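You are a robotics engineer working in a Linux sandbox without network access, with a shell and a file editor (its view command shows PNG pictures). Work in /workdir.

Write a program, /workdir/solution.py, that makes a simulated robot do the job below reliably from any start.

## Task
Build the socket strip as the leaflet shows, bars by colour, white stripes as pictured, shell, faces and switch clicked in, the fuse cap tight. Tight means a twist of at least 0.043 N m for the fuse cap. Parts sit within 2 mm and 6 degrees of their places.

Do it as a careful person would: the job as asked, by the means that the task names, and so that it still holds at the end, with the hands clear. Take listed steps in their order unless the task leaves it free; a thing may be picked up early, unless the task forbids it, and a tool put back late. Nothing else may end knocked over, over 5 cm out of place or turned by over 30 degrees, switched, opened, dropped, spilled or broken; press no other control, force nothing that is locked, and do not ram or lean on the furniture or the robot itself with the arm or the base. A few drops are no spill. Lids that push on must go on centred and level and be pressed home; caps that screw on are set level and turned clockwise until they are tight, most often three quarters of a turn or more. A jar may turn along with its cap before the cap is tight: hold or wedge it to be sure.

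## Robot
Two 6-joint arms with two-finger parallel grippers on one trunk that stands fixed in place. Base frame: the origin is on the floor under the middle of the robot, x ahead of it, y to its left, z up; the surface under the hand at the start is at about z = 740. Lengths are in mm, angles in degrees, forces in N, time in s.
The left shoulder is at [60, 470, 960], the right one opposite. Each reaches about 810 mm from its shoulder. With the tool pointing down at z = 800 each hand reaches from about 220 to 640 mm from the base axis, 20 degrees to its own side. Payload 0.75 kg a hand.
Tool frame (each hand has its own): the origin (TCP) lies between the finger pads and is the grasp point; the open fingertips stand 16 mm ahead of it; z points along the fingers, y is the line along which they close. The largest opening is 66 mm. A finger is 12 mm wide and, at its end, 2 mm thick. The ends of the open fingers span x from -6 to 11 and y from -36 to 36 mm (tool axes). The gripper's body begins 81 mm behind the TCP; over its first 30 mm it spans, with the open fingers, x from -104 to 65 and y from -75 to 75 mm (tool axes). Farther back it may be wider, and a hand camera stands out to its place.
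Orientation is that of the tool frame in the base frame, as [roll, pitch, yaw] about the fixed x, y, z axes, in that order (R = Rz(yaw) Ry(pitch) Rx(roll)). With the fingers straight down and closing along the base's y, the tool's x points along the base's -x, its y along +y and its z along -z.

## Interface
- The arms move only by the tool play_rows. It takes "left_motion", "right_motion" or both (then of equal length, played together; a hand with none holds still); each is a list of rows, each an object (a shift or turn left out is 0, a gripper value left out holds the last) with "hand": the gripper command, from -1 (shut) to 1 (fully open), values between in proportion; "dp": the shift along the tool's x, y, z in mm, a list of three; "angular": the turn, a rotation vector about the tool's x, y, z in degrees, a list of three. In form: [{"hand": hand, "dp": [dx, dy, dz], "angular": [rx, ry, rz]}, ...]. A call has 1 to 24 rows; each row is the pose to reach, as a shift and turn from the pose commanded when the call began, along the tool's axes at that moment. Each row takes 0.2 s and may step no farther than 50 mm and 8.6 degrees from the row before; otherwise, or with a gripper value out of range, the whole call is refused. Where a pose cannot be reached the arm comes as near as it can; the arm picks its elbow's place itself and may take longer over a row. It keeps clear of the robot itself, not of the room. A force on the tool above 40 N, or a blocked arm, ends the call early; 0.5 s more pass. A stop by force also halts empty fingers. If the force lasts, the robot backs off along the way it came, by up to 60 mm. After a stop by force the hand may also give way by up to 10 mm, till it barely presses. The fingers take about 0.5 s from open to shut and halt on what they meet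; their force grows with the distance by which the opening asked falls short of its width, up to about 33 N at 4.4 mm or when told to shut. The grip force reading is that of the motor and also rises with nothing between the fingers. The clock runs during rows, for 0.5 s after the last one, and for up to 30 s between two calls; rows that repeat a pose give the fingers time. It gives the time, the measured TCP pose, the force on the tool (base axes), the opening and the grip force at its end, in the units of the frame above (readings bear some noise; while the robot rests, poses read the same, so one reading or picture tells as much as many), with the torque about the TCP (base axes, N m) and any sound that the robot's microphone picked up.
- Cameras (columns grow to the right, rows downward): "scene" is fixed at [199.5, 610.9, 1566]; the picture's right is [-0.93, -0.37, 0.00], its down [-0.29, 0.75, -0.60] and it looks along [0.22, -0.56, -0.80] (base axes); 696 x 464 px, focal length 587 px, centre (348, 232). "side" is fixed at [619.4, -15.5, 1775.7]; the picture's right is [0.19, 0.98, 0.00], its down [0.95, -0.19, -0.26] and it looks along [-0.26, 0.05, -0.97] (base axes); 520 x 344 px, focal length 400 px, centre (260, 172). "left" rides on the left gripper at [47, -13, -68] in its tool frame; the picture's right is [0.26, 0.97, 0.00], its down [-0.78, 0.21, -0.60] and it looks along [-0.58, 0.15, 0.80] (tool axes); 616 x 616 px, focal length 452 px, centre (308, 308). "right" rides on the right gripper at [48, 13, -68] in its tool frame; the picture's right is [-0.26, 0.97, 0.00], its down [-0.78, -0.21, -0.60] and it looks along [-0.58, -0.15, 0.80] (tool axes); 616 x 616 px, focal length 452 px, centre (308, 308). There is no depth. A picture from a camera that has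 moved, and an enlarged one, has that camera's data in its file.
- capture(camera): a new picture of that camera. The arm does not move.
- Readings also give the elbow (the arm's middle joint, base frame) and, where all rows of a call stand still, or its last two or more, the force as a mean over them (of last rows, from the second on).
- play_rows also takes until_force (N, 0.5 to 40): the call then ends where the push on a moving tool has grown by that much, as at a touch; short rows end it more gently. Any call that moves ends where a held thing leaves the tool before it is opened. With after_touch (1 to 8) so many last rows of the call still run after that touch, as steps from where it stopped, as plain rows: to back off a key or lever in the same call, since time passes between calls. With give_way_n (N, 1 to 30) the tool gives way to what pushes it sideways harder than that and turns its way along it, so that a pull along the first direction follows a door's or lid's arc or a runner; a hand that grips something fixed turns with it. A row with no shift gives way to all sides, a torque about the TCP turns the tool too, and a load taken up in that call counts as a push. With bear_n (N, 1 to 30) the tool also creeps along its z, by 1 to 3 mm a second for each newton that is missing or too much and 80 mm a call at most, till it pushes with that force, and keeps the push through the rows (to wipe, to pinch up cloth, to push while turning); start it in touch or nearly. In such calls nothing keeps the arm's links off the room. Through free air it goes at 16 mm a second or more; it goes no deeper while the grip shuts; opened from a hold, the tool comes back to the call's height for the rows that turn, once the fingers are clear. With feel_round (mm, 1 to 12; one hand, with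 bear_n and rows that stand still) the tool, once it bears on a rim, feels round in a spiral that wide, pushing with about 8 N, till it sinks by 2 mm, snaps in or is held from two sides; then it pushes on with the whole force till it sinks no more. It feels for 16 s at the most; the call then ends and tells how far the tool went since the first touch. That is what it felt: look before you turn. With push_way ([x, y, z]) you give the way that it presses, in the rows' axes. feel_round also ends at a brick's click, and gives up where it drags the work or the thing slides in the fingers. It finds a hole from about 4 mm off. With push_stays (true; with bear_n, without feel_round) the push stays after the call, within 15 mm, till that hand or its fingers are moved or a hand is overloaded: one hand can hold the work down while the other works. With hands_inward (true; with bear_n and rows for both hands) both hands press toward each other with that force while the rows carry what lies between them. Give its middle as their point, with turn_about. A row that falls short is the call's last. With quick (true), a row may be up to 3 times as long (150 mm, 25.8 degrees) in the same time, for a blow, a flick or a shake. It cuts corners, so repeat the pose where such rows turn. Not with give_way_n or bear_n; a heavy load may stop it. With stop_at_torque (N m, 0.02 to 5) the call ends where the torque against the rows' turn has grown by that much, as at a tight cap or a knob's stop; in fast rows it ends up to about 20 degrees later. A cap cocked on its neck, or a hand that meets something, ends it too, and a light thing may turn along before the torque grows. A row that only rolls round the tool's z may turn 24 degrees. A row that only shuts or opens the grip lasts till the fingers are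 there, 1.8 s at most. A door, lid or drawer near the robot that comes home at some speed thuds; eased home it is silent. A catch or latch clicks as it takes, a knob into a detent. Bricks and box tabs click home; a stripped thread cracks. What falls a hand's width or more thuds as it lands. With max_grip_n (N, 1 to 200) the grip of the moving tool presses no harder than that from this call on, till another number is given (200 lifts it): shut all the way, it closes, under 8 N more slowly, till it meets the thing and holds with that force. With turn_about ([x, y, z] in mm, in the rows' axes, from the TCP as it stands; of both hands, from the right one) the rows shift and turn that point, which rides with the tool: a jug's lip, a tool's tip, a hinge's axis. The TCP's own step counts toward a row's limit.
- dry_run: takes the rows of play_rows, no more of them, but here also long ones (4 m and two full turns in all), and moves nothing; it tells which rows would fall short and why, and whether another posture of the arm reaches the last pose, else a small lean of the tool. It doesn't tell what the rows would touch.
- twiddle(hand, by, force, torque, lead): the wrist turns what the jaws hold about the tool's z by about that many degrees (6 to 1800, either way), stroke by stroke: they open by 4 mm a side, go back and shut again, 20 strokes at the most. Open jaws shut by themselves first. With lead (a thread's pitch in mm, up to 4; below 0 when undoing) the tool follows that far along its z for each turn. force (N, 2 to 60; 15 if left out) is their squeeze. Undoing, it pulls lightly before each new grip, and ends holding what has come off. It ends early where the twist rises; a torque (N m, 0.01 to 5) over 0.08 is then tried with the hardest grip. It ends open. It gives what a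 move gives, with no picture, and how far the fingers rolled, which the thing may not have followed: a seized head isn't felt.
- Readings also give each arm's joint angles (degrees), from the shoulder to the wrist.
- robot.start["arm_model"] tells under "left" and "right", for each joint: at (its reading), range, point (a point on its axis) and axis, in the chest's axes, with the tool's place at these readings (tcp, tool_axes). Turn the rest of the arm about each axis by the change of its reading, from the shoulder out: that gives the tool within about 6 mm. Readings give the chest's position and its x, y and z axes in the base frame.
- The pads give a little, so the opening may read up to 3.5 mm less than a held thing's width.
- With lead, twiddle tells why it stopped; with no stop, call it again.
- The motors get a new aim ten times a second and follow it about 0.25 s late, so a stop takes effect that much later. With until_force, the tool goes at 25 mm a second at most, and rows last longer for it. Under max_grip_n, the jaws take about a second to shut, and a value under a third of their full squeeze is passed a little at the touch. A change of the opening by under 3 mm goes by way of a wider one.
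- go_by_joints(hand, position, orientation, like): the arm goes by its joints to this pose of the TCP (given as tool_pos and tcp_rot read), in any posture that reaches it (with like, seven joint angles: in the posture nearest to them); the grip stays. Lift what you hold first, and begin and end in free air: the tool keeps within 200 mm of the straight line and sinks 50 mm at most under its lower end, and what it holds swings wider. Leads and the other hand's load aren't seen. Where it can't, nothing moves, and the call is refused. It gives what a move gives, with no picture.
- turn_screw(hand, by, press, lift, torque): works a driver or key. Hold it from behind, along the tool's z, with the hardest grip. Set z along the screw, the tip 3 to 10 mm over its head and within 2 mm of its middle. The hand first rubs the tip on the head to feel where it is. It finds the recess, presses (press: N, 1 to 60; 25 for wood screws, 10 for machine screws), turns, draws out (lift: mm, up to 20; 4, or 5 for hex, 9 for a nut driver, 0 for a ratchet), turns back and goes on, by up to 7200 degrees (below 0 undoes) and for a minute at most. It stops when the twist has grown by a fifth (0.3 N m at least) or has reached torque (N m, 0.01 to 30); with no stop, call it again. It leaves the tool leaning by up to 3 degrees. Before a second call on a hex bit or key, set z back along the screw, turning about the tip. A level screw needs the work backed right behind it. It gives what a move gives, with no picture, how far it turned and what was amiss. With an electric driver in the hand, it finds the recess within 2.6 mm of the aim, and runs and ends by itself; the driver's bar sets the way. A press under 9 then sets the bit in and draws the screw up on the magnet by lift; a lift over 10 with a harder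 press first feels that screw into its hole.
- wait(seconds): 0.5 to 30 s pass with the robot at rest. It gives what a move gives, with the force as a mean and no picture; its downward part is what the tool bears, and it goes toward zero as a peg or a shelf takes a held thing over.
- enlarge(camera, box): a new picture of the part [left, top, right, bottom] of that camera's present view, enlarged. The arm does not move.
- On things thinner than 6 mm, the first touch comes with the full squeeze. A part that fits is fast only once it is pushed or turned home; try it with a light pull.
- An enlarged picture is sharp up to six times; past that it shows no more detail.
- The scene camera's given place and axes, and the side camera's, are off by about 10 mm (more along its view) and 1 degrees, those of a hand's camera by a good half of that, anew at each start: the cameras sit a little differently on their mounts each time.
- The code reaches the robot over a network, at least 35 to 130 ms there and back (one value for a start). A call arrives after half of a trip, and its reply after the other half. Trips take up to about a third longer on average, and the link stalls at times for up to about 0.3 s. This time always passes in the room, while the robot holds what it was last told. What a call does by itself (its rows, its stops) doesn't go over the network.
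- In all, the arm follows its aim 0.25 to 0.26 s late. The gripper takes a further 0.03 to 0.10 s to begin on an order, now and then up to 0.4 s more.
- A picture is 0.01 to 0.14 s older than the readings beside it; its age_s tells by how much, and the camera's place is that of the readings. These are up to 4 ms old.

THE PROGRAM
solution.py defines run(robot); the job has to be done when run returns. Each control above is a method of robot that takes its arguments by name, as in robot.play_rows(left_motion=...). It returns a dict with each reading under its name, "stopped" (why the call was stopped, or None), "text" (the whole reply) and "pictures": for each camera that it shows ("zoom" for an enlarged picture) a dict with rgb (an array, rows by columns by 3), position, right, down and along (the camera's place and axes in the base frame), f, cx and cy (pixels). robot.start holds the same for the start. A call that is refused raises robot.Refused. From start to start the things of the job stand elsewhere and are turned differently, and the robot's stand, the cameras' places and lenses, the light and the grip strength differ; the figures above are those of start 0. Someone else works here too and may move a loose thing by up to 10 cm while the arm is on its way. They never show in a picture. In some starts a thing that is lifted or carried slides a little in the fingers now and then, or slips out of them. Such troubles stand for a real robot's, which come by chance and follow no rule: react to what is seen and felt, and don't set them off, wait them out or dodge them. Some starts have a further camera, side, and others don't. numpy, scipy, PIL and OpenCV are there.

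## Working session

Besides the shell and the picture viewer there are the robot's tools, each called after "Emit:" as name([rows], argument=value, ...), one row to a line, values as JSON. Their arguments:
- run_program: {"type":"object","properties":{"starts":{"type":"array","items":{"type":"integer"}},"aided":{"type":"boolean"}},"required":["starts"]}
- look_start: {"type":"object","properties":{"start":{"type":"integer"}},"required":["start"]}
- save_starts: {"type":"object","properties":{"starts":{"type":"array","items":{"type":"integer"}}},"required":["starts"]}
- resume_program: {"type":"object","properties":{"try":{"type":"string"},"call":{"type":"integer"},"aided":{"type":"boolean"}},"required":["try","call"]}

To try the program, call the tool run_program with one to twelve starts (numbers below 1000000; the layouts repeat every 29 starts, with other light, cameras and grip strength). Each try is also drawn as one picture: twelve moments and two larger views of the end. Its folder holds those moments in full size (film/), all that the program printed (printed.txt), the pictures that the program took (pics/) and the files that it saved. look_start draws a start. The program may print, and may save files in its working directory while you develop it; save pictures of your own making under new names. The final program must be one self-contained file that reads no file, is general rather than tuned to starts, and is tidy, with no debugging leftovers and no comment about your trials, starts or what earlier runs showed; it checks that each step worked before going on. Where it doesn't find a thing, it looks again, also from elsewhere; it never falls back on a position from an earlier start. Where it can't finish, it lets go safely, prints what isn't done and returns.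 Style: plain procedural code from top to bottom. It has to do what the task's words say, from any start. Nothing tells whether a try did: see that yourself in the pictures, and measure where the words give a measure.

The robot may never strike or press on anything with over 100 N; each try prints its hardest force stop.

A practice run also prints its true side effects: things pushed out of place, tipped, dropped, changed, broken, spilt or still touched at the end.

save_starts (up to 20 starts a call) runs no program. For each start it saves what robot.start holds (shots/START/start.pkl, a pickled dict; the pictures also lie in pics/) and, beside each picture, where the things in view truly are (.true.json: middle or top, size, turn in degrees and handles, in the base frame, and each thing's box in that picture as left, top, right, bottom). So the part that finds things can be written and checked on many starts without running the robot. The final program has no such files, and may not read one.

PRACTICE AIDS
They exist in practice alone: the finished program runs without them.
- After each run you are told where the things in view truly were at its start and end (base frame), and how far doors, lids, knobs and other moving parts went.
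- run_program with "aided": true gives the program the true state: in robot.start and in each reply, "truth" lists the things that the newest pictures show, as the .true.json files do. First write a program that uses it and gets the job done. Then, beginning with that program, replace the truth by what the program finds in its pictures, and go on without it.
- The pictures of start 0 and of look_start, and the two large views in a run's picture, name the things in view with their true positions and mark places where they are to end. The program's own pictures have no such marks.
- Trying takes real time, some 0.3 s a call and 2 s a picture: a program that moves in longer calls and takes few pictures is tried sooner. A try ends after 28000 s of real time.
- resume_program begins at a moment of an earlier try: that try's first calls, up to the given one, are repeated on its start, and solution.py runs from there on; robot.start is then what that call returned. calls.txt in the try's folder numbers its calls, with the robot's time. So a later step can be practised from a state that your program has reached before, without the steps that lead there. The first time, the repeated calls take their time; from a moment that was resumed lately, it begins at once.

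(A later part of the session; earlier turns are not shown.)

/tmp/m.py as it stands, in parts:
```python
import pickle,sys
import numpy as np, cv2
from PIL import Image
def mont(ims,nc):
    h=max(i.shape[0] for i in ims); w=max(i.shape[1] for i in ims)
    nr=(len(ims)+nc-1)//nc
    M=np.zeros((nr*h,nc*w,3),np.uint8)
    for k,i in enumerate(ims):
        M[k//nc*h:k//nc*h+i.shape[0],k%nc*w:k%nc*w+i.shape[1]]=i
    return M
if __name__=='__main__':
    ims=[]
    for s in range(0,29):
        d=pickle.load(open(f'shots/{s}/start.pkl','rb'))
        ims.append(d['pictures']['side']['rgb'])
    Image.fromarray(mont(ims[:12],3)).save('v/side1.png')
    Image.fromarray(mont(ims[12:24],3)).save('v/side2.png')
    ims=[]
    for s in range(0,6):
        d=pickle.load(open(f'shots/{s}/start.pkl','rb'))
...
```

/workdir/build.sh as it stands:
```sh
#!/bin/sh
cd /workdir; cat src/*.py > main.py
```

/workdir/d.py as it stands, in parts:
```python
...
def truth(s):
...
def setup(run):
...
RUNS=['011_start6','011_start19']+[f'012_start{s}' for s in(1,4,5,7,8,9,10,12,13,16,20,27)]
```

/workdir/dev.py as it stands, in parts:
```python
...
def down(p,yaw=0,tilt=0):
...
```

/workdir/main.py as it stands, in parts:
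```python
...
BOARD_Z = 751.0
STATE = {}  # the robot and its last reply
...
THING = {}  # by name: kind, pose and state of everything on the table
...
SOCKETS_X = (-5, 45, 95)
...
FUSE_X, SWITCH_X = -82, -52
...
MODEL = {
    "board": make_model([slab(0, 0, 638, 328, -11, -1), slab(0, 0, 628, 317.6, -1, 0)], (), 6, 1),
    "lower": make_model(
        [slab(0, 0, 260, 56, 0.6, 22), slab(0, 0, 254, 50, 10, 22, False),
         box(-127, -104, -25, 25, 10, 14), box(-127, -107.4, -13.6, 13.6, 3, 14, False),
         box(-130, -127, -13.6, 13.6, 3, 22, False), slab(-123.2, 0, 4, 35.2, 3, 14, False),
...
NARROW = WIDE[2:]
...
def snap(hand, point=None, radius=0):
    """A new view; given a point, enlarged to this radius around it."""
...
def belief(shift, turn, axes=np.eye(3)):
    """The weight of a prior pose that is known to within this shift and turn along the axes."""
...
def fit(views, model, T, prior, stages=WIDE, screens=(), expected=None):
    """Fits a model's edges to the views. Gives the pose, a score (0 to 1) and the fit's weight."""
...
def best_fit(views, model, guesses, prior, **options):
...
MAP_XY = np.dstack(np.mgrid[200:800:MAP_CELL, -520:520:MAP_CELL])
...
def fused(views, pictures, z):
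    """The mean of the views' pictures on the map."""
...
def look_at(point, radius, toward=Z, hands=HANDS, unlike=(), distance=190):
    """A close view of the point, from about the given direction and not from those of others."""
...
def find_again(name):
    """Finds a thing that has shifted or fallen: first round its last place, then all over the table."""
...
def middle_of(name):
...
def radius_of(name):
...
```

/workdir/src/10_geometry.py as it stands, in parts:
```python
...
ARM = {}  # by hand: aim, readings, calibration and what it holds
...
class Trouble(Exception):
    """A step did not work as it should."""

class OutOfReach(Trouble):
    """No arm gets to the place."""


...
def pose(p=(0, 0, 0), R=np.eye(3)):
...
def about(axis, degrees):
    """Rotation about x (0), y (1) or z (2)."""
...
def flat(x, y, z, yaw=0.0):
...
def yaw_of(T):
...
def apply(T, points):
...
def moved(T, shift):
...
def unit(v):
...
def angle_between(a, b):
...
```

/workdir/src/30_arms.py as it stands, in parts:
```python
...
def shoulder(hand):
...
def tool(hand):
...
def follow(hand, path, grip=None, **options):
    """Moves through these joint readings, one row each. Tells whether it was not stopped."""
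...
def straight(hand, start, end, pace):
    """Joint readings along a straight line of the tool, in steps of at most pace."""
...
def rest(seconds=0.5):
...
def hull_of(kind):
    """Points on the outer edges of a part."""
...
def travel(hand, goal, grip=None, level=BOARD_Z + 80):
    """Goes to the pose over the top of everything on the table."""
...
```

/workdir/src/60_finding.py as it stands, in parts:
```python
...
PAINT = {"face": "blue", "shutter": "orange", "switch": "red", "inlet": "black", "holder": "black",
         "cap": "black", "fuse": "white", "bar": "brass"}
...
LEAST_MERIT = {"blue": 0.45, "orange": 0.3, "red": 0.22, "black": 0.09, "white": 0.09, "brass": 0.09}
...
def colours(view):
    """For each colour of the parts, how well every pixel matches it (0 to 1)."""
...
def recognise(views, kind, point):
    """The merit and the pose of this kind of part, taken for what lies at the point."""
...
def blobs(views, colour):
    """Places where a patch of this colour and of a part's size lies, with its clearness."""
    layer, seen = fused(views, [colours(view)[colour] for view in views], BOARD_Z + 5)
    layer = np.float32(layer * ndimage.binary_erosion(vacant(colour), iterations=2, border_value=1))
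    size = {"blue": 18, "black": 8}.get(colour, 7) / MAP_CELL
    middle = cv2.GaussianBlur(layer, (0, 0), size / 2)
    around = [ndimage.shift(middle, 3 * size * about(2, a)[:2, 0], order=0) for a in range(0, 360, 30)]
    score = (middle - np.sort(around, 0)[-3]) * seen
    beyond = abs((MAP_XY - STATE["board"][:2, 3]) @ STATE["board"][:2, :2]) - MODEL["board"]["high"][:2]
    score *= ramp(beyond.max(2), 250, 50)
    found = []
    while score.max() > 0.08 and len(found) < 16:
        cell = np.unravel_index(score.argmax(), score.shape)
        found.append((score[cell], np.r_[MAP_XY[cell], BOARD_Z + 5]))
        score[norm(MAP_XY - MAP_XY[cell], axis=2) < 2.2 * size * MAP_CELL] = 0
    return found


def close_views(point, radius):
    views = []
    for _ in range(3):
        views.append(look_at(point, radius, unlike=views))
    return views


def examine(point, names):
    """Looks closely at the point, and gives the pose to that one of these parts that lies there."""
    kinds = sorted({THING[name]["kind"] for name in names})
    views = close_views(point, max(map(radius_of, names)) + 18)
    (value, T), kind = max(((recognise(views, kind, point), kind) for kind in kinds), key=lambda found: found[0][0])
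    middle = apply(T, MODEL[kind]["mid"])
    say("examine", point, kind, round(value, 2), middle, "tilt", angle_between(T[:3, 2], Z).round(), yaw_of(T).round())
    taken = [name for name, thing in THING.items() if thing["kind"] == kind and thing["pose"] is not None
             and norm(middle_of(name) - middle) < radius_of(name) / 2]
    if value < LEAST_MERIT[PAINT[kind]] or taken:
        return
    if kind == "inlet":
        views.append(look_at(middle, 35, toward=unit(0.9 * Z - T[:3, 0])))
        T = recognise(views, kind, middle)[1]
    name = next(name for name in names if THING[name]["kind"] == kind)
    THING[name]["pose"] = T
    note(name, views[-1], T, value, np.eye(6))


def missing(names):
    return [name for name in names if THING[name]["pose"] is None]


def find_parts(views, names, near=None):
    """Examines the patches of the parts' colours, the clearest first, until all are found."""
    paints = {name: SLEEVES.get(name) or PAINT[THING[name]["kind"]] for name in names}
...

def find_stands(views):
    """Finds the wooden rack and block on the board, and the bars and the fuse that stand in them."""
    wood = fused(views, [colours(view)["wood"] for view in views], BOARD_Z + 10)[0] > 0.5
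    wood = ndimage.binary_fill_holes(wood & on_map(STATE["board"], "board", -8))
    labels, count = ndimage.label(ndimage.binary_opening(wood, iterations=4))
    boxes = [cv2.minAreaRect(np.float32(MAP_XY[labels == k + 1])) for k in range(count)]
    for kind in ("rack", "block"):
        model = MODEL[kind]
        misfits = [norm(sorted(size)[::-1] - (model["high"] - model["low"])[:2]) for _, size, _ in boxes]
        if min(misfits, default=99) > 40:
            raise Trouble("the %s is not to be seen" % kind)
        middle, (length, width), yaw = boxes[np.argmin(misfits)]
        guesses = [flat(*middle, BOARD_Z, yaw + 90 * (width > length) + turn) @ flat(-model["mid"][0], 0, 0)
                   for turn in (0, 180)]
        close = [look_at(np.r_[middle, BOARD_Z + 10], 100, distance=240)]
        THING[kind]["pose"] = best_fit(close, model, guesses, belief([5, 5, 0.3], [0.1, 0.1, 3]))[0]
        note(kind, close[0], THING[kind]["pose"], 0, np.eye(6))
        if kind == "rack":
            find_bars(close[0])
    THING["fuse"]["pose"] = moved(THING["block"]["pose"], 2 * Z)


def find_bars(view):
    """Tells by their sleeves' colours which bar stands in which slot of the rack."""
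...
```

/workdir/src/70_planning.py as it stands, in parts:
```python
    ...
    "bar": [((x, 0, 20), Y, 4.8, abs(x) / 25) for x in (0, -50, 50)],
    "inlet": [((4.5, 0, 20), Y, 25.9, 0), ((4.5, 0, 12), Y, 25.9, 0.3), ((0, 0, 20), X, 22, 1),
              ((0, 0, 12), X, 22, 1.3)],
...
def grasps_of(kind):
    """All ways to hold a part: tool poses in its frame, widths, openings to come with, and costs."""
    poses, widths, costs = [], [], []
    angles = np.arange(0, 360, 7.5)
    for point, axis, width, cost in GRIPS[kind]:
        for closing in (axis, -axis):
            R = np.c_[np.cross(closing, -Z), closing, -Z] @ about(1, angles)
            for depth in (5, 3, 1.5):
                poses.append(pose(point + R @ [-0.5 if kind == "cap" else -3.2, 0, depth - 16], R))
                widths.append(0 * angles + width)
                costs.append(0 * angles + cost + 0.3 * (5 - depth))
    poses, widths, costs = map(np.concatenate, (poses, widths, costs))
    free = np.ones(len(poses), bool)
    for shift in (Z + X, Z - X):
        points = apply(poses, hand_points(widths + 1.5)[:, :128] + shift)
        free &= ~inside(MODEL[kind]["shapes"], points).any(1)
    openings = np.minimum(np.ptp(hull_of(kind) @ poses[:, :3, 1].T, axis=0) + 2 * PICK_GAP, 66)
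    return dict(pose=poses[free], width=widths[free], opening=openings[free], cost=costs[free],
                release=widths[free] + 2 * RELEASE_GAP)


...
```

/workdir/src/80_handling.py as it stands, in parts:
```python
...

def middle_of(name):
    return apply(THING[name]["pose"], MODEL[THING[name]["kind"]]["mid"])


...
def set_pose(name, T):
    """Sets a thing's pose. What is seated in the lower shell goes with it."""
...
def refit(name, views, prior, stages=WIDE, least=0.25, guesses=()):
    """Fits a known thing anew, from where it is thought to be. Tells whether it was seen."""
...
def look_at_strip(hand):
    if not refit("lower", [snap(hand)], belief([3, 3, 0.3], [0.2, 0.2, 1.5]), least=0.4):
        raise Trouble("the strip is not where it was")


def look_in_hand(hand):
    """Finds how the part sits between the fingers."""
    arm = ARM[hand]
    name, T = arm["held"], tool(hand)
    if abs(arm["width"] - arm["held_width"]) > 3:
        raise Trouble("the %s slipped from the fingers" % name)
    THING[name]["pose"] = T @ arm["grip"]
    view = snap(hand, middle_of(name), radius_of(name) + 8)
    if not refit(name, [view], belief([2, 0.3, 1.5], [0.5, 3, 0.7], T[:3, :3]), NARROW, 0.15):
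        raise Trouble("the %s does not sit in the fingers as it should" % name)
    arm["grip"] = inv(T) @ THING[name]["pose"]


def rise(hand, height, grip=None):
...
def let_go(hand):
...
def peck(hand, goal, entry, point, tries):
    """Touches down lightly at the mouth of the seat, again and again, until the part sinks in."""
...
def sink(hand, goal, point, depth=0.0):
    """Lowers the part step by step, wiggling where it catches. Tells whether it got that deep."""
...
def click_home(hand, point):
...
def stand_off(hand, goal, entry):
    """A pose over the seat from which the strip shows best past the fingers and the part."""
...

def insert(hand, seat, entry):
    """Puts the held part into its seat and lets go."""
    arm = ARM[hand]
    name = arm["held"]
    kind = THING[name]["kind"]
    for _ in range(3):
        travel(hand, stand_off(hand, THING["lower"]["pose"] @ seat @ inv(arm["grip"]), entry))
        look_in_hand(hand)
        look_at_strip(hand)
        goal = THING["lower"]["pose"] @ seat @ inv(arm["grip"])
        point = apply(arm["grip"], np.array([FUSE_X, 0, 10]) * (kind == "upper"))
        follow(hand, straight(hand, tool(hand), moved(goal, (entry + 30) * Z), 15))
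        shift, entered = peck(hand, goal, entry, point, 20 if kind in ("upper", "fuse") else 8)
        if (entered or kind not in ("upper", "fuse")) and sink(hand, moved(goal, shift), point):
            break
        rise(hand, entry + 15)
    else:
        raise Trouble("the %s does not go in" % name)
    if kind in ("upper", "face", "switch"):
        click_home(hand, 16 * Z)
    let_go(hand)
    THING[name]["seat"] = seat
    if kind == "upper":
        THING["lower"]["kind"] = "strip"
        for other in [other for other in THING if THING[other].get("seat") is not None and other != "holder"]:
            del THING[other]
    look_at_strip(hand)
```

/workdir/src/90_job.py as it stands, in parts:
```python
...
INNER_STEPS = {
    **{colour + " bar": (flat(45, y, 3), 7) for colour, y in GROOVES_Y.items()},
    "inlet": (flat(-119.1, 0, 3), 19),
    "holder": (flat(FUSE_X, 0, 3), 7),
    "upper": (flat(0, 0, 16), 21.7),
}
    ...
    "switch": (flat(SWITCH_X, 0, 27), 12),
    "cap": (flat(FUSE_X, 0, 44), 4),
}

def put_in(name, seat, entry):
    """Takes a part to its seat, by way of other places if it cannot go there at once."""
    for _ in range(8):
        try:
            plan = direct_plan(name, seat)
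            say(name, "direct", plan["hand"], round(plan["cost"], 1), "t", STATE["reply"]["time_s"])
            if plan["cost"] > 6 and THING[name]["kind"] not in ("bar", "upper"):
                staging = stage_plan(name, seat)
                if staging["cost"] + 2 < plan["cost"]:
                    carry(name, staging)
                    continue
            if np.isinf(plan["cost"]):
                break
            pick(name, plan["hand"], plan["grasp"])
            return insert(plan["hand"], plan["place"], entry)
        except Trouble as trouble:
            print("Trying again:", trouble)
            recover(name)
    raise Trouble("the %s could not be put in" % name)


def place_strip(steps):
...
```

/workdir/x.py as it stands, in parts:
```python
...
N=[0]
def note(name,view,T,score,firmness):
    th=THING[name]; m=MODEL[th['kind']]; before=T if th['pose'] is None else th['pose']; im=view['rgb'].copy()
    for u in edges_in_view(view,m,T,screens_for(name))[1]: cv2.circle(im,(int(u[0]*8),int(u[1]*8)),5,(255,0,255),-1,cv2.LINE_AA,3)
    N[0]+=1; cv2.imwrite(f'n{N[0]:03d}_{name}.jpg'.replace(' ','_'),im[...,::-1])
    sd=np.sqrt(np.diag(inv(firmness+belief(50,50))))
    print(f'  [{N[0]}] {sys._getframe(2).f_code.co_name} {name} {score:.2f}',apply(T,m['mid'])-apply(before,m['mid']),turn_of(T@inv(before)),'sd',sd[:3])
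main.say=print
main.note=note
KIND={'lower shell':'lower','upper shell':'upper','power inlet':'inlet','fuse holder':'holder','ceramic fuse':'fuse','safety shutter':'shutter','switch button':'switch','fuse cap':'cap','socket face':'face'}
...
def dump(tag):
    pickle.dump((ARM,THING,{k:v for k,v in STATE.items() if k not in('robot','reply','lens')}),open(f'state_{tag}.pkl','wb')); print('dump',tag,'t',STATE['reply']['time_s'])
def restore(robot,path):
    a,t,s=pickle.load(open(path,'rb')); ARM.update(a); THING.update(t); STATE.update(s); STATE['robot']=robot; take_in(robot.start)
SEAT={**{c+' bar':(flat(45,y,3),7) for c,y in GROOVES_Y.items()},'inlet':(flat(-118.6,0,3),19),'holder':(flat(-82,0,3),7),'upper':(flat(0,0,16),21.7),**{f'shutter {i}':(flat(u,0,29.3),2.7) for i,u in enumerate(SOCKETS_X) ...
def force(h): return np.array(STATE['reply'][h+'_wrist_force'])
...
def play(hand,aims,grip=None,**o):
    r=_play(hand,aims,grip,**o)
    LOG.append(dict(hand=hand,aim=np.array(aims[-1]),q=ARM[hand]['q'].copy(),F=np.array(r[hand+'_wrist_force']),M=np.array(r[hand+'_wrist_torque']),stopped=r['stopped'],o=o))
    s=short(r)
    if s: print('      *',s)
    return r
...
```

Emit:
run_program(starts=[14,6,27,19], aided=true)

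```text
start 14: the program ran to its end; ended at 233 s after 99 calls; force stops 0; side effects: none; picture: runs/022_start14/film.png
truly, at the start (base frame, mm): lower shell middle [509.0, -30.0, 762.0], turned -90.0 degrees; brown contact bar middle [359.0, 187.0, 764.0], turned -90.0 degrees; green contact bar middle [394.0, 187.0, 764.0], turned -90.0 degrees; blue contact bar middle [429.0, 187.0, 764.0], turned -90.0 degrees; power inlet middle [323.0, -46.0, 763.0], turned 139.0 degrees; fuse holder middle [483.0, 218.0, 773.0], turned -59.0 degrees; ceramic fuse middle [357.0, -200.0, 769.0], turned -90.0 degrees; safety shutter middle [336.0, 45.0, 757.0], turned -150.0 degrees; safety shutter middle [453.0, -252.0, 757.0], turned 83.0 degrees; safety shutter middle [292.0, -99.0, 746.0], turned -112.0 degrees; upper shell middle [414.0, -30.0, 762.0], turned -90.0 degrees; switch button middle [370.0, -383.0, 752.0], turned 43.0 degrees; fuse cap middle [357.0, -315.0, 758.0], turned 90.0 degrees; socket face middle [603.0, -154.0, 758.0], turned -156.0 degrees; socket face middle [580.0, -342.0, 758.0], turned -13.0 degrees; socket face middle [631.0, -240.0, 758.0], turned -58.0 degrees
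truly, at the end (base frame, mm): lower shell middle [509.0, -30.0, 762.0], turned -90.0 degrees; brown contact bar middle [359.0, 187.0, 764.0], turned -90.0 degrees; green contact bar middle [394.0, 187.0, 764.0], turned -90.0 degrees; blue contact bar middle [429.0, 187.0, 764.0], turned -90.0 degrees; power inlet middle [323.0, -46.0, 763.0], turned 139.0 degrees; fuse holder middle [483.0, 218.0, 773.0], turned -59.0 degrees; ceramic fuse middle [357.0, -200.0, 769.0], turned -90.0 degrees; safety shutter middle [336.0, 45.0, 757.0], turned -150.0 degrees; safety shutter middle [453.0, -252.0, 757.0], turned 83.0 degrees; safety shutter middle [292.0, -99.0, 746.0], turned -112.0 degrees; upper shell middle [414.0, -30.0, 762.0], turned -90.0 degrees; switch button middle [370.0, -383.0, 752.0], turned 43.0 degrees; fuse cap middle [357.0, -315.0, 758.0], turned 90.0 degrees; socket face middle [603.0, -154.0, 758.0], turned -156.0 degrees; socket face middle [580.0, -342.0, 758.0], turned -13.0 degrees; socket face middle [631.0, -240.0, 758.0], turned -58.0 degrees
  [1] survey rack 0.00 [0. 0. 0.] [ 0. -0. -0.] sd [1. 1. 1.]
brown bar [79.  0.  0.]
green bar [ 0. 80.  0.]
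blue bar [ 0.  0. 80.]
  [2] survey block 0.00 [0. 0. 0.] [-0.  0. -0.] sd [1. 1. 1.]
examine [ 368. -388.  756.] switch 0.56 [ 365.8 -389.8  751.1] tilt 0.0 -60.0
  [3] find_parts switch 0.56 [0. 0. 0.] [ 0. -0.  0.] sd [1. 1. 1.]
examine [338.  38. 756.] shutter 0.71 [338.8  38.3 757.5] tilt 0.0 -151.0
  [4] find_parts shutter 1 0.71 [0. 0. 0.] [-0. -0. -0.] sd [1. 1. 1.]
examine [ 452. -260.  756.] shutter 0.61 [ 451.2 -260.4  756.5] tilt 0.0 -97.0
  [5] find_parts shutter 2 0.61 [0. 0. 0.] [-0.  0.  0.] sd [1. 1. 1.]
examine [ 296. -104.  756.] shutter 0.64 [ 292.7 -104.6  746.1] tilt 0.0 -112.0
  [6] find_parts shutter 3 0.64 [0. 0. 0.] [-0.  0. -0.] sd [1. 1. 1.]
examine [ 606. -166.  756.] face 0.82 [ 602.6 -165.   757.8] tilt 0.0 -157.0
  [7] find_parts face 1 0.82 [0. 0. 0.] [0. 0. 0.] sd [1. 1. 1.]
examine [ 632. -258.  756.] face 0.81 [ 628.9 -251.5  757.7] tilt 0.0 -59.0
  [8] find_parts face 2 0.81 [0. 0. 0.] [ 0.  0. -0.] sd [1. 1. 1.]
examine [ 576. -358.  756.] face 0.82 [ 576.3 -352.4  757.4] tilt 0.0 -14.0
  [9] find_parts face 3 0.82 [0. 0. 0.] [ 0. -0.  0.] sd [1. 1. 1.]
examine [492. 214. 756.] holder 0.3 [488.  208.3 774.1] tilt 0.0 30.0
  [10] find_parts holder 0.30 [0. 0. 0.] [ 0. -0.  0.] sd [1. 1. 1.]
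examine [330. -48. 756.] inlet 0.28 [324.6 -53.  762.5] tilt 0.0 138.0
  [11] find_parts inlet 0.28 [0. 0. 0.] [ 0.  0. -0.] sd [1. 1. 1.]
examine [ 358. -320.  756.] cap 0.18 [ 354.2 -321.7  757.6] tilt 0.0 -0.0
  [12] find_parts cap 0.18 [0. 0. 0.] [ 0.  0. -0.] sd [1. 1. 1.]
dump survey t 232.4
REPORT ['upper e4 yaw0 tilt0'] t 232.4 cpu 67

start 6: the program ran to its end; ended at 791 s after 357 calls; force stops 0; side effects: none; picture: runs/022_start6/film.png
truly, at the start (base frame, mm): lower shell middle [509.0, 70.0, 762.0], turned -90.0 degrees; brown contact bar middle [359.0, 287.0, 764.0], turned -90.0 degrees; green contact bar middle [394.0, 287.0, 764.0], turned -90.0 degrees; blue contact bar middle [429.0, 287.0, 764.0], turned -90.0 degrees; power inlet middle [284.0, 247.0, 756.0], turned 94.0 degrees; fuse holder middle [546.0, 369.0, 773.0], turned 12.0 degrees; ceramic fuse middle [357.0, -100.0, 769.0], turned -90.0 degrees; safety shutter middle [310.0, -132.0, 754.0], turned 54.0 degrees; safety shutter middle [430.0, -286.0, 746.0], turned 114.0 degrees; safety shutter middle [360.0, -354.0, 746.0], turned -120.0 degrees; upper shell middle [414.0, 70.0, 762.0], turned -90.0 degrees; switch button middle [613.0, -6.0, 763.0], turned -25.0 degrees; fuse cap middle [288.0, -180.0, 747.0], turned 15.0 degrees; socket face middle [490.0, -121.0, 758.0], turned -163.0 degrees; socket face middle [549.0, -323.0, 750.0], turned -40.0 degrees; socket face middle [584.0, -152.0, 758.0], turned -90.0 degrees
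truly, at the end (base frame, mm): lower shell middle [509.0, 70.0, 762.0], turned -90.0 degrees; brown contact bar middle [359.0, 287.0, 764.0], turned -90.0 degrees; green contact bar middle [394.0, 287.0, 764.0], turned -90.0 degrees; blue contact bar middle [429.0, 287.0, 764.0], turned -90.0 degrees; power inlet middle [284.0, 247.0, 756.0], turned 94.0 degrees; fuse holder middle [546.0, 369.0, 773.0], turned 12.0 degrees; ceramic fuse middle [357.0, -100.0, 769.0], turned -90.0 degrees; safety shutter middle [310.0, -132.0, 754.0], turned 54.0 degrees; safety shutter middle [430.0, -286.0, 746.0], turned 114.0 degrees; safety shutter middle [360.0, -354.0, 746.0], turned -120.0 degrees; upper shell middle [414.0, 70.0, 762.0], turned -90.0 degrees; switch button middle [613.0, -6.0, 763.0], turned -25.0 degrees; fuse cap middle [288.0, -180.0, 747.0], turned 15.0 degrees; socket face middle [490.0, -121.0, 758.0], turned -163.0 degrees; socket face middle [549.0, -323.0, 750.0], turned -40.0 degrees; socket face middle [584.0, -152.0, 758.0], turned -90.0 degrees
truly, parts that move: card tray left inner wall turns from 90 (shut) to 0 (open) degrees: 0 at the start, 0 to 0 on the way, 0 at the end
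64.1 429.  761.8] tilt 90.0 -89.0
examine [ 298. -174.  756.] cap 0.21 [ 294.3 -175.4  747.2] tilt 0.0 84.0
  [11] find_parts cap 0.21 [0. 0. 0.] [0. 0. 0.] sd [1. 1. 1.]
examine [560. 472. 756.] inlet -0.12 [570.3 456.6 772.4] tilt 61.0 147.0
examine [350. 432. 756.] inlet -0.08 [359.9 418.4 764.5] tilt 89.0 -89.0
examine [382. 432. 756.] inlet -0.04 [384.1 446.8 758.2] tilt 29.0 91.0
examine [598. 432. 756.] inlet -0.09 [602.  441.3 758.7] tilt 43.0 88.0
examine [408. 432. 756.] inlet -0.07 [418.6 418.7 772.9] tilt 57.0 -86.0
examine [378. 200. 756.] inlet -0.07 [387.  193.8 758.7] tilt 83.0 -95.0
examine [554. 428. 756.] inlet -0.03 [543.1 417.5 761.8] tilt 90.0 91.0
examine [492. 436. 756.] inlet -0.06 [501.8 422.6 759.1] tilt 10.0 92.0
examine [266. 404. 756.] inlet -0.07 [253.5 404.6 756.5] tilt 26.0 -89.0
examine [368. -70. 756.] inlet -0.06 [363.  -82.9 759.6] tilt 66.0 -89.0
examine [680. 168. 756.] inlet -0.07 [690.4 173.1 754.2] tilt 157.0 94.0
examine [536. 366. 756.] inlet -0.05 [546.4 374.3 763.5] tilt 0.0 6.0
examine [286. 254. 756.] inlet 0.08 [286.5 250.8 756.1] tilt 17.0 -85.0
examine [472. 434. 756.] inlet -0.06 [467.3 448.1 756.9] tilt 23.0 91.0
examine [498. 434. 756.] inlet -0.07 [492.2 420.8 767.7] tilt 77.0 76.0
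examine [560. 432. 756.] inlet -0.12 [571.5 418.9 772.4] tilt 59.0 -64.0
examine [618. 432. 756.] inlet -0.09 [607.3 420.3 757.6] tilt 42.0 92.0
examine [454. 434. 756.] inlet -0.06 [466.6 421.  768.9] tilt 90.0 91.0
examine [368. -70. 756.] inlet -0.05 [367.3 -85.  756.2] tilt 90.0 -89.0
examine [378. 200. 756.] inlet -0.02 [391.4 194.7 755.2] tilt 30.0 -89.0
examine [736. 498. 756.] inlet -0.09 [749.3 502.  765.9] tilt 78.0 -1.0
examine [592. 432. 756.] inlet -0.08 [593.6 429.5 770.9] tilt 93.0 88.0
examine [674. 166. 756.] inlet -0.02 [683.9 173.1 756.7] tilt 25.0 95.0
examine [564. 466. 756.] inlet -0.08 [563.7 451.2 769.9] tilt 74.0 110.0
examine [516. 436. 756.] inlet -0.08 [528.9 422.8 768.8] tilt 12.0 -87.0
examine [736. 516. 756.] inlet -0.08 [749.7 519.8 766.5] tilt 89.0 1.0
examine [734. 480. 756.] inlet -0.11 [742.9 487.8 771.2] tilt 47.0 7.0
examine [ 574. -290.  756.] inlet -0.1 [ 560.5 -304.   760.2] tilt 90.0 -133.0
examine [578. 432. 756.] inlet -0.07 [579.1 418.8 756.9] tilt 0.0 91.0
examine [288. 248. 756.] inlet 0.13 [285.8 250.9 755.5] tilt 89.0 97.0
  [12] find_parts inlet 0.13 [0. 0. 0.] [0. 0. 0.] sd [1. 1. 1.]
dump survey t 791.1
REPORT ['upper e4 yaw-0 tilt0', 'fuse e59 yaw0 tilt0'] t 791.1 cpu 195

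start 27: the program ran to its end; ended at 276 s after 119 calls; force stops 0; side effects: none; picture: runs/022_start27/film.png
truly, at the start (base frame, mm): lower shell middle [509.0, 20.0, 762.0], turned -90.0 degrees; brown contact bar middle [359.0, 237.0, 764.0], turned -90.0 degrees; green contact bar middle [394.0, 237.0, 764.0], turned -90.0 degrees; blue contact bar middle [429.0, 237.0, 764.0], turned -90.0 degrees; power inlet middle [577.0, 171.0, 763.0], turned 149.0 degrees; fuse holder middle [543.0, 280.0, 773.0], turned -105.0 degrees; ceramic fuse middle [357.0, -150.0, 769.0], turned -90.0 degrees; safety shutter middle [556.0, -234.0, 757.0], turned -178.0 degrees; safety shutter middle [589.0, -116.0, 757.0], turned 73.0 degrees; safety shutter middle [397.0, -283.0, 757.0], turned 56.0 degrees; upper shell middle [414.0, 20.0, 762.0], turned -90.0 degrees; switch button middle [492.0, -316.0, 752.0], turned 60.0 degrees; fuse cap middle [278.0, -225.0, 747.0], turned 76.0 degrees; socket face middle [499.0, -160.0, 758.0], turned -90.0 degrees; socket face middle [499.0, -245.0, 758.0], turned -90.0 degrees; socket face middle [565.0, -179.0, 758.0], turned 7.0 degrees
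truly, at the end (base frame, mm): lower shell middle [509.0, 20.0, 762.0], turned -90.0 degrees; brown contact bar middle [359.0, 237.0, 764.0], turned -90.0 degrees; green contact bar middle [394.0, 237.0, 764.0], turned -90.0 degrees; blue contact bar middle [429.0, 237.0, 764.0], turned -90.0 degrees; power inlet middle [577.0, 171.0, 763.0], turned 149.0 degrees; fuse holder middle [543.0, 280.0, 773.0], turned -105.0 degrees; ceramic fuse middle [357.0, -150.0, 769.0], turned -90.0 degrees; safety shutter middle [556.0, -234.0, 757.0], turned -178.0 degrees; safety shutter middle [589.0, -116.0, 757.0], turned 73.0 degrees; safety shutter middle [397.0, -283.0, 757.0], turned 56.0 degrees; upper shell middle [414.0, 20.0, 762.0], turned -90.0 degrees; switch button middle [492.0, -316.0, 752.0], turned 60.0 degrees; fuse cap middle [278.0, -225.0, 747.0], turned 76.0 degrees; socket face middle [499.0, -160.0, 758.0], turned -90.0 degrees; socket face middle [499.0, -245.0, 758.0], turned -90.0 degrees; socket face middle [565.0, -179.0, 758.0], turned 7.0 degrees
  [1] survey rack 0.00 [0. 0. 0.] [ 0. -0. -0.] sd [1. 1. 1.]
brown bar [78.  0.  0.]
green bar [ 0. 80.  0.]
blue bar [ 0.  0. 80.]
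  [2] survey block 0.00 [0. 0. 0.] [0. 0. 0.] sd [1. 1. 1.]
examine [ 494. -312.  756.] switch 0.65 [ 494.8 -312.9  751.2] tilt 0.0 -36.0
  [3] find_parts switch 0.65 [0. 0. 0.] [0. 0. 0.] sd [1. 1. 1.]
examine [ 590. -112.  756.] shutter 0.65 [ 590.5 -112.8  757.3] tilt 0.0 73.0
  [4] find_parts shutter 1 0.65 [0. 0. 0.] [-0. -0. -0.] sd [1. 1. 1.]
examine [ 400. -278.  756.] shutter 0.66 [ 399.5 -280.4  757.3] tilt 0.0 56.0
  [5] find_parts shutter 2 0.66 [0. 0. 0.] [ 0. -0.  0.] sd [1. 1. 1.]
examine [ 556. -230.  756.] shutter 0.71 [ 558.2 -230.8  756.9] tilt 0.0 2.0
  [6] find_parts shutter 3 0.71 [0. 0. 0.] [ 0. -0.  0.] sd [1. 1. 1.]
examine [ 500. -250.  756.] face 0.85 [ 501.6 -242.   758.2] tilt 0.0 -90.0
  [7] find_parts face 1 0.85 [0. 0. 0.] [-0. -0.  0.] sd [1. 1. 1.]
examine [ 576. -180.  756.] face 0.86 [ 566.8 -175.9  758.1] tilt 0.0 7.0
  [8] find_parts face 2 0.86 [0. 0. 0.] [ 0. -0.  0.] sd [1. 1. 1.]
examine [ 498. -150.  756.] face 0.84 [ 500.6 -157.1  758.4] tilt 0.0 -90.0
  [9] find_parts face 3 0.84 [0. 0. 0.] [-0.  0. -0.] sd [1. 1. 1.]
examine [548. 284. 756.] holder 0.25 [543.  283.  772.2] tilt 0.0 76.0
  [10] find_parts holder 0.25 [0. 0. 0.] [-0.  0.  0.] sd [1. 1. 1.]
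examine [580. 174. 756.] inlet 0.22 [576.8 173.9 762.8] tilt 0.0 150.0
  [11] find_parts inlet 0.22 [0. 0. 0.] [0. 0. 0.] sd [1. 1. 1.]
      * left hand out of reach, approached as far as the arm can: row 7 (row 7: the arm would meet the robot's body; short by 4.0 mm and 2.0 degrees)
      * left hand out of reach, approached as far as the arm can: row 2 (row 2: the arm would meet the robot's body; short by 5.0 mm and 5.0 degrees)
examine [238. 438. 756.] cap -0.01 [239.1 435.6 751.6] tilt 68.0 -24.0
      * left hand out of reach, approached as far as the arm can: row 4 (row 4: the arm would meet the robot's body; short by 8.0 mm and 8.0 degrees)
      * left hand out of reach, approached as far as the arm can: row 14 (row 14: the arm would meet the robot's body; short by 2.0 mm and 3.0 degrees)
examine [212. 442. 756.] cap 0.01 [207.1 450.1 751.2] tilt 90.0 -0.0
examine [ 282. -222.  756.] cap 0.23 [ 280.6 -222.2  747.9] tilt 180.0 0.0
  [12] find_parts cap 0.23 [0. 0. 0.] [-0. -0. -0.] sd [1. 1. 1.]
dump survey t 275.5
REPORT ['upper e4 yaw0 tilt0', 'fuse e59 yaw0 tilt0'] t 275.5 cpu 74

start 19: the program ran to its end; ended at 325 s after 141 calls; force stops 0; side effects: none; picture: runs/022_start19/film.png
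truly, at the start (base frame, mm): lower shell middle [509.0, 120.0, 762.0], turned -90.0 degrees; brown contact bar middle [359.0, 337.0, 764.0], turned -90.0 degrees; green contact bar middle [394.0, 337.0, 764.0], turned -90.0 degrees; blue contact bar middle [429.0, 337.0, 764.0], turned -90.0 degrees; power inlet middle [590.0, 260.0, 763.0], turned 78.0 degrees; fuse holder middle [662.0, 129.0, 763.0], turned 55.0 degrees; ceramic fuse middle [357.0, -50.0, 769.0], turned -90.0 degrees; safety shutter middle [362.0, 12.0, 757.0], turned -108.0 degrees; safety shutter middle [565.0, -7.0, 757.0], turned -157.0 degrees; safety shutter middle [578.0, -247.0, 746.0], turned -81.0 degrees; upper shell middle [414.0, 120.0, 762.0], turned -90.0 degrees; switch button middle [435.0, -53.0, 763.0], turned 41.0 degrees; fuse cap middle [288.0, -224.0, 747.0], turned 123.0 degrees; socket face middle [499.0, -60.0, 758.0], turned -90.0 degrees; socket face middle [483.0, -130.0, 758.0], turned -138.0 degrees; socket face middle [584.0, -102.0, 758.0], turned -90.0 degrees
truly, at the end (base frame, mm): lower shell middle [509.0, 120.0, 762.0], turned -90.0 degrees; brown contact bar middle [359.0, 337.0, 764.0], turned -90.0 degrees; green contact bar middle [394.0, 337.0, 764.0], turned -90.0 degrees; blue contact bar middle [429.0, 337.0, 764.0], turned -90.0 degrees; power inlet middle [590.0, 260.0, 763.0], turned 78.0 degrees; fuse holder middle [662.0, 129.0, 763.0], turned 55.0 degrees; safety shutter middle [362.0, 12.0, 757.0], turned -108.0 degrees; safety shutter middle [565.0, -7.0, 757.0], turned -157.0 degrees; safety shutter middle [578.0, -247.0, 746.0], turned -81.0 degrees; upper shell middle [414.0, 120.0, 762.0], turned -90.0 degrees; switch button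 middle [435.0, -53.0, 763.0], turned 41.0 degrees; fuse cap middle [288.0, -224.0, 747.0], turned 123.0 degrees; socket face middle [499.0, -60.0, 758.0], turned -90.0 degrees; socket face middle [483.0, -130.0, 758.0], turned -138.0 degrees; socket face middle [584.0, -102.0, 758.0], turned -90.0 degrees; card tray left inner wall middle [449.0, -268.0, 741.0], turned to 0.0 degrees (shut 90.0, open 0.0)
truly, parts that move: card tray left inner wall turns from 90 (shut) to 0 (open) degrees: 0 at the start, 0 to 0 on the way, 0 at the end
  [1] survey rack 0.00 [0. 0. 0.] [-0.  0.  0.] sd [1. 1. 1.]
brown bar [ 0.  0. 74.]
green bar [ 0. 80.  0.]
blue bar [80.  0.  0.]
  [2] survey block 0.00 [0. 0. 0.] [-0. -0. -0.] sd [1. 1. 1.]
examine [436. -52. 756.] switch 0.66 [434.8 -51.3 763.1] tilt 0.0 60.0
  [3] find_parts switch 0.66 [0. 0. 0.] [ 0. -0.  0.] sd [1. 1. 1.]
examine [564.  -4. 756.] shutter 0.62 [564.6  -4.6 757.8] tilt 0.0 23.0
  [4] find_parts shutter 1 0.62 [0. 0. 0.] [-0. -0. -0.] sd [1. 1. 1.]
examine [362.  14. 756.] shutter 0.67 [361.3  13.9 757.1] tilt 0.0 -108.0
  [5] find_parts shutter 2 0.67 [0. 0. 0.] [ 0. -0. -0.] sd [1. 1. 1.]
examine [ 572. -240.  756.] shutter 0.63 [ 578.1 -244.1  745.9] tilt 0.0 100.0
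  [6] find_parts shutter 3 0.63 [0. 0. 0.] [ 0.  0. -0.] sd [1. 1. 1.]
examine [ 586. -100.  756.] face 0.85 [583.9 -99.4 758.3] tilt 0.0 -90.0
  [7] find_parts face 1 0.85 [0. 0. 0.] [0. 0. 0.] sd [1. 1. 1.]
examine [ 484. -128.  756.] face 0.79 [ 483.  -127.7  758.3] tilt 0.0 -138.0
  [8] find_parts face 2 0.79 [0. 0. 0.] [-0. -0.  0.] sd [1. 1. 1.]
examine [496. -60. 756.] face 0.83 [498.7 -57.9 758.4] tilt 0.0 -90.0
  [9] find_parts face 3 0.83 [0. 0. 0.] [-0.  0. -0.] sd [1. 1. 1.]
examine [650. 138. 756.] holder 0.17 [662.  131.7 763. ] tilt 65.0 55.0
  [10] find_parts holder 0.17 [0. 0. 0.] [ 0. -0.  0.] sd [1. 1. 1.]
examine [434. 478. 756.] cap -0.05 [442.1 471.4 758.4] tilt 90.0 91.0
examine [592. 266. 756.] inlet 0.26 [588.9 262.3 762.3] tilt 0.0 79.0
  [11] find_parts inlet 0.26 [0. 0. 0.] [-0. -0.  0.] sd [1. 1. 1.]
examine [410. 478. 756.] cap -0.04 [418.  485.6 763.9] tilt 112.0 -22.0
examine [392. 478. 756.] cap -0.06 [384.1 470.5 753.4] tilt 0.0 145.0
examine [362. 478. 756.] cap -0.06 [353.4 469.7 755.5] tilt 0.0 145.0
examine [594. 476. 756.] cap -0.04 [592.5 469.9 755. ] tilt 133.0 12.0
examine [340. 478. 756.] cap -0.02 [342.6 485.9 747.3] tilt 90.0 -175.0
examine [ 296. -222.  756.] cap 0.26 [ 288.2 -222.4  747.2] tilt 0.0 60.0
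  [12] find_parts cap 0.26 [0. 0. 0.] [-0.  0. -0.] sd [1. 1. 1.]
dump survey t 324.8
REPORT ['upper e4 yaw0 tilt0'] t 324.8 cpu 85
```

```bash
cd /workdir; export OPENBLAS_NUM_THREADS=1; python - <<'E'
s=open('src/60_finding.py').read()
s=s.replace('''for a in range(0, 360, 30)]
    score = (middle - np.sort(around, 0)[-3]) * seen''','''for a in range(0, 360, 15)]
    score = (middle - np.minimum(around[:12], around[12:]).max(0)) * seen''')
s=s.replace('''        close = [look_at(np.r_[middle, BOARD_Z + 10], 100, distance=240)]
        THING[kind]["pose"] = best_fit(close, model, guesses, belief([5, 5, 0.3], [0.1, 0.1, 3]))[0]
        note(kind, close[0], THING[kind]["pose"], 0, np.eye(6))
        if kind == "rack":
            find_bars(close[0])
    THING["fuse"]["pose"] = moved(THING["block"]["pose"], 2 * Z)
''','''        view = look_at(np.r_[middle, BOARD_Z + 10], 100, distance=240)
        guess = max(guesses, key=lambda T: whiteness(views, apply(T, 30 * Z)))
        THING[kind]["pose"] = fit([view], model, guess, belief([5, 5, 0.3], [0.1, 0.1, 3]))[0]
        note(kind, view, THING[kind]["pose"], 0, np.eye(6))
        if kind == "rack":
            find_bars(view)
    THING["fuse"]["pose"] = moved(THING["block"]["pose"], 2 * Z)
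''')
s=s.replace('''def find_stands(''','''def whiteness(views, point):
    """How much of something light and grey, as the fuse is, the views show round the point."""
    layer = fused(views, [colours(view)["white"] for view in views], point[2])[0]
    return layer[norm(MAP_XY - point[:2], axis=2) < 8].sum()


def find_stands(''')
a=s.index('def close_views'); b=s.index('def missing')
s=s[:a]+'''def examine(point, names):
    """Looks closely at the point, and gives the pose to that one of these parts that lies there."""
    kinds = sorted({THING[name]["kind"] for name in names})
    least, views = LEAST_MERIT[PAINT[kinds[0]]], []
    for count in (3, 2):
        for _ in range(count):
            views.append(look_at(point, max(map(radius_of, names)) + 18, unlike=views[-3:]))
        value, T, kind = max(((*recognise(views, kind, point), kind) for kind in kinds), key=lambda found: found[0])
        point = apply(T, MODEL[kind]["mid"])
        say("examine", kind, round(value, 2), point, "tilt", angle_between(T[:3, 2], Z).round(), yaw_of(T).round())
        if not least / 2 < value < least + 0.06:
            break
    taken = [name for name, thing in THING.items() if thing["kind"] == kind and thing["pose"] is not None
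             and norm(middle_of(name) - point) < radius_of(name) / 2]
    if value < least or taken:
        return
    if kind == "inlet":
        views.append(look_at(point, 35, toward=unit(0.9 * Z - T[:3, 0])))
        T = recognise(views, kind, point)[1]
    name = next(name for name in names if THING[name]["kind"] == kind)
    THING[name]["pose"] = T
    note(name, views[-1], T, value, np.eye(6))


'''+s[b:]
open('src/60_finding.py','w').write(s)
s=open('x.py').read()
s=s.replace("N=[0]\n","N=[0]\nimport builtins\ndef log(*a): builtins.print(*a,file=open('log.txt','a'))\n")
s=s.replace("    print(f'  [{N[0]}]","    log(f'  [{N[0]}]").replace("main.say=print","main.say=log\ndef both(*a): log(*a); builtins.print(*a)\nmain.print=both").replace("if s: print('      *',s)","if s: log('      *',s)").replace("print('dump',tag,'t',STATE['reply']['time_s'])","log('dump',tag,'t',STATE['reply']['time_s'])")
open('x.py','w').write(s)
E
./build.sh; cat > c.py <<'E'
from d import *
from x import KIND
for run in RUNS:
    d=setup(run); W=d['W']; TR=truth(int(run.split('start')[1]))
    for t in TR:
        if t['name']=='ceramic fuse': B=W@flat(*t['centre'][:2],751,t['yaw']); THING['block']=dict(kind='block',pose=B)
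        if t['name'].startswith('green'): THING['rack']=dict(kind='rack',pose=W@flat(*t['centre'][:2],751,t['yaw']))
    o=[]
    for col in('blue','orange','red','black'):
        C=np.array([apply(W,np.array(t['centre'])) for t in TR if PAINT.get(KIND.get(t['name']))==col])
        b=blobs(d['S'],col); o.append(sorted(next((k+1 for k,(_,p) in enumerate(b) if norm(p[:2]-c[:2])<14),99) for c in C))
    print(run,o,np.round([s for s,_ in b[:5]],2),[round(float(whiteness(d['S'],apply(B,np.array([x,0,30])))),1) for x in(0,54)])
E
python c.py
```

```text
011_start6 [[1, 2, 3], [1, 2, 3], [1], [1, 2, 4]] [0.9 0.7 0.6 0.6 0.5] [8.2, 0.0]
011_start19 [[1, 2, 3], [1, 2, 3], [1], [1, 2, 6]] [0.9 0.8 0.8 0.7 0.6] [7.0, 0.0]
012_start1 [[1, 2, 3], [1, 2, 3], [1], [1, 2, 3]] [0.9 0.9 0.8 0.7 0.6] [7.0, 0.0]
012_start4 [[1, 2, 3], [1, 2, 3], [1], [1, 2, 4]] [0.9 0.9 0.8 0.7 0.6] [7.5, 0.0]
012_start5 [[1, 2, 3], [1, 2, 3], [1], [1, 4, 6]] [0.9 0.8 0.7 0.6 0.6] [6.6, 0.0]
012_start7 [[1, 2, 3], [1, 2, 3], [1], [1, 2, 3]] [0.9 0.8 0.6 0.6 0.6] [8.0, 0.0]
012_start8 [[1, 2, 3], [1, 2, 3], [1], [1, 2, 4]] [0.9 0.9 0.8 0.7 0.5] [5.9, 0.0]
012_start9 [[1, 2, 3], [1, 2, 3], [1], [1, 2, 7]] [0.9 0.8 0.8 0.7 0.7] [6.5, 0.0]
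012_start10 [[1, 2, 3], [1, 2, 3], [1], [1, 2, 3]] [0.9 0.9 0.8 0.6 0.6] [6.6, 0.0]
012_start12 [[1, 2, 3], [1, 2, 3], [1], [1, 2, 6]] [0.9 0.9 0.7 0.7 0.6] [8.1, 0.0]
012_start13 [[1, 2, 3], [1, 2, 3], [1], [1, 2, 5]] [0.9 0.8 0.7 0.7 0.6] [8.1, 0.0]
012_start16 [[1, 2, 3], [1, 2, 3], [1], [1, 2, 3]] [0.8 0.7 0.6 0.6 0.6] [8.7, 0.0]
012_start20 [[1, 2, 3], [1, 2, 3], [1], [1, 2, 6]] [1.  0.9 0.8 0.6 0.6] [6.2, 0.0]
012_start27 [[1, 2, 3], [1, 2, 3], [1], [1, 2, 6]] [1.  0.9 0.7 0.6 0.5] [6.8, 0.0]
```

```bash
cd /workdir; export OPENBLAS_NUM_THREADS=1; tail -4 runs/022_start14/calls.txt; python - <<'E'
s=open('src/70_planning.py').read()
s=s.replace('''[((4.5, 0, 20), Y, 25.9, 0), ((4.5, 0, 12), Y, 25.9, 0.3), ((0, 0, 20), X, 22, 1),''','''[((7.5, 0, 20), Y, 25.7, 0), ((7.5, 0, 12), Y, 25.7, 0.3), ((0, 0, 20), X, 22, 1),''')
s=s.replace("for shift in (Z + X, Z - X):","for shift in (Z + 2.5 * X, Z - 2.5 * X):")
open('src/70_planning.py','w').write(s)
s=open('src/80_handling.py').read()
s=s.replace('''    if not refit("lower", [snap(hand)], belief([3, 3, 0.3], [0.2, 0.2, 1.5]), least=0.4):
        raise Trouble("the strip is not where it was")
''','''    if not refit("lower", [snap(hand)], belief([3, 3, 0.3], [0.2, 0.2, 1.5]), least=0.4):
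        raise StripMoved("the strip is not where it was")
''')
s=s.replace("belief([2, 0.3, 1.5], [0.5, 3, 0.7], T[:3, :3])","belief([2, 0.3, 0.8], [0.5, 3, 0.7], T[:3, :3])")
a=s.index('def insert(')
s=s[:a]+'''def zip_in(hand, place):
    """Dips one end of a bar into its groove, slides it to the groove's end and lays it down."""
    back, end = inv(ARM[hand]["grip"]), -75 * X

    def leaning(inset):
        return place @ pose(end + inset * X, about(1, -3)) @ pose(-end) @ back

    point = apply(inv(back), end)
    shift, entered = peck(hand, leaning(2.5), 7, point, 10)
    shift = (shift @ place[:3, 1]) * place[:3, 1]
    slid, level = moved(leaning(-2), shift + 2 * Z), moved(place @ pose(-X) @ back, shift)
    follow(hand, straight(hand, tool(hand), slid, 2) + straight(hand, slid, level, 1))
    return sink(hand, moved(level, 0.7 * place[:3, 0]), apply(inv(back), -end))


def lower_in(hand, place, entry):
    """Finds the mouth of the seat with the held part and lowers it in. Tells whether it went in."""
    grip, kind = ARM[hand]["grip"], THING[ARM[hand]["held"]]["kind"]
    goal = place @ inv(grip)
    follow(hand, straight(hand, tool(hand), moved(goal, (entry + 30) * Z), 15))
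    if kind == "bar":
        return zip_in(hand, place)
    point = apply(grip, np.array([FUSE_X, 0, 10]) * (kind == "upper"))
    shift, entered = peck(hand, goal, entry, point, 20 if kind in ("upper", "fuse") else 8)
    return (entered or kind not in ("upper", "fuse")) and sink(hand, moved(goal, shift), point, 2 * (kind in CLICKING))


def insert(hand, seat, entry):
    """Puts the held part into its seat and lets go."""
    arm = ARM[hand]
    name = arm["held"]
    for _ in range(3):
        travel(hand, stand_off(hand, THING["lower"]["pose"] @ seat @ inv(arm["grip"]), entry))
        look_in_hand(hand)
        look_at_strip(hand)
        if lower_in(hand, THING["lower"]["pose"] @ seat, entry):
            break
        rise(hand, entry + 15)
    else:
        raise Trouble("the %s does not go in" % name)
    if THING[name]["kind"] in CLICKING:
        click_home(hand, 16 * Z)
    let_go(hand)
    THING[name]["pose"] = THING["lower"]["pose"] @ seat


def seat_gap(name, seat):
    """Looks from the side how far the part's highest corner stands above its place in the seat."""
    thing, strip = THING[name], THING["lower"]
    across = strip["pose"][:3, 1] * np.sign(strip["pose"][:3, 1] @ (shoulder(STATE["active"]) - middle_of(name)))
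    view = look_at(middle_of(name), radius_of(name) + 40, toward=Z + 0.8 * across, distance=200)
    if not refit("lower", [view], belief([3, 3, 0.3], [0.2, 0.2, 1.5]), least=0.3):
        raise StripMoved("the strip is not where it was")
    place = thing["pose"] = strip["pose"] @ seat
    prior = belief([0.7, 0.4, 4], [2, 2, 1], place[:3, :3])
    if not refit(name, [view], prior, NARROW, 0.2, [moved(place, z * Z) for z in (2.5, 5)]):
        return np.inf
    points = hull_of(thing["kind"])
    return (apply(thing["pose"], points) - apply(place, points))[:, 2].max()


def recover(name):
    """Frees the hand, setting down what it still holds, and finds the part anew."""
    hand = STATE["active"]
    arm = ARM[hand]
    rest()
    if arm["held"] and arm["width"] > 2.5:
        raise Trouble("holding")
    arm["held"] = None
    rise(hand, 40)
    find_again(name)
'''
s=s.replace('''def middle_of(name):''','''CLICKING = ("upper", "face", "switch")


def middle_of(name):''')
open('src/80_handling.py','w').write(s)
s=open('src/10_geometry.py').read()
s=s.replace('''class OutOfReach''','''class StripMoved(Trouble):
    """The strip is not where it was seen last."""


class OutOfReach''')
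open('src/10_geometry.py','w').write(s)
s=open('src/90_job.py').read()
s=s.replace("enumerate(SOCKETS_X)","enumerate(SOCKETS_X, 1)").replace("(flat(FUSE_X, 0, 44), 4)","(flat(FUSE_X, 0, 48), 0)")
s=s.replace('''            return insert(plan["hand"], plan["place"], entry)
''','''            insert(plan["hand"], plan["place"], entry)
            gap = seat_gap(name, plan["place"])
            print("gap", name, round(gap, 1))
            return mark_seated(name, plan["place"])
        except StripMoved:
            raise
''')
s=s.replace('''def put_in(''','''def mark_seated(name, seat):
    """From now on the part goes with the strip. The upper shell hides all but the holder."""
    THING[name]["seat"] = seat
    set_pose("lower", THING["lower"]["pose"])
    if name == "upper":
        THING["lower"]["kind"] = "strip"
        for hidden in set(INNER_STEPS) - {"holder"}:
            del THING[hidden]


def put_in(''')
open('src/90_job.py','w').write(s)
E
./build.sh; cat > solution.py <<'E'
import sys; sys.path.insert(0,'/workdir')
from x import *
def run(robot):
    restore(robot,'/workdir/runs/022_start14/state_survey.pkl')
    try:
        place_strip(INNER_STEPS)
        for name,step in INNER_STEPS.items(): put_in(name,*step); dump(name)
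    except Trouble as t: print('END',t)
E
python -c "import x"
```

```text
96 229.3 s play_rows
97 229.4 s enlarge
98 232.4 s play_rows
99 232.6 s enlarge
```

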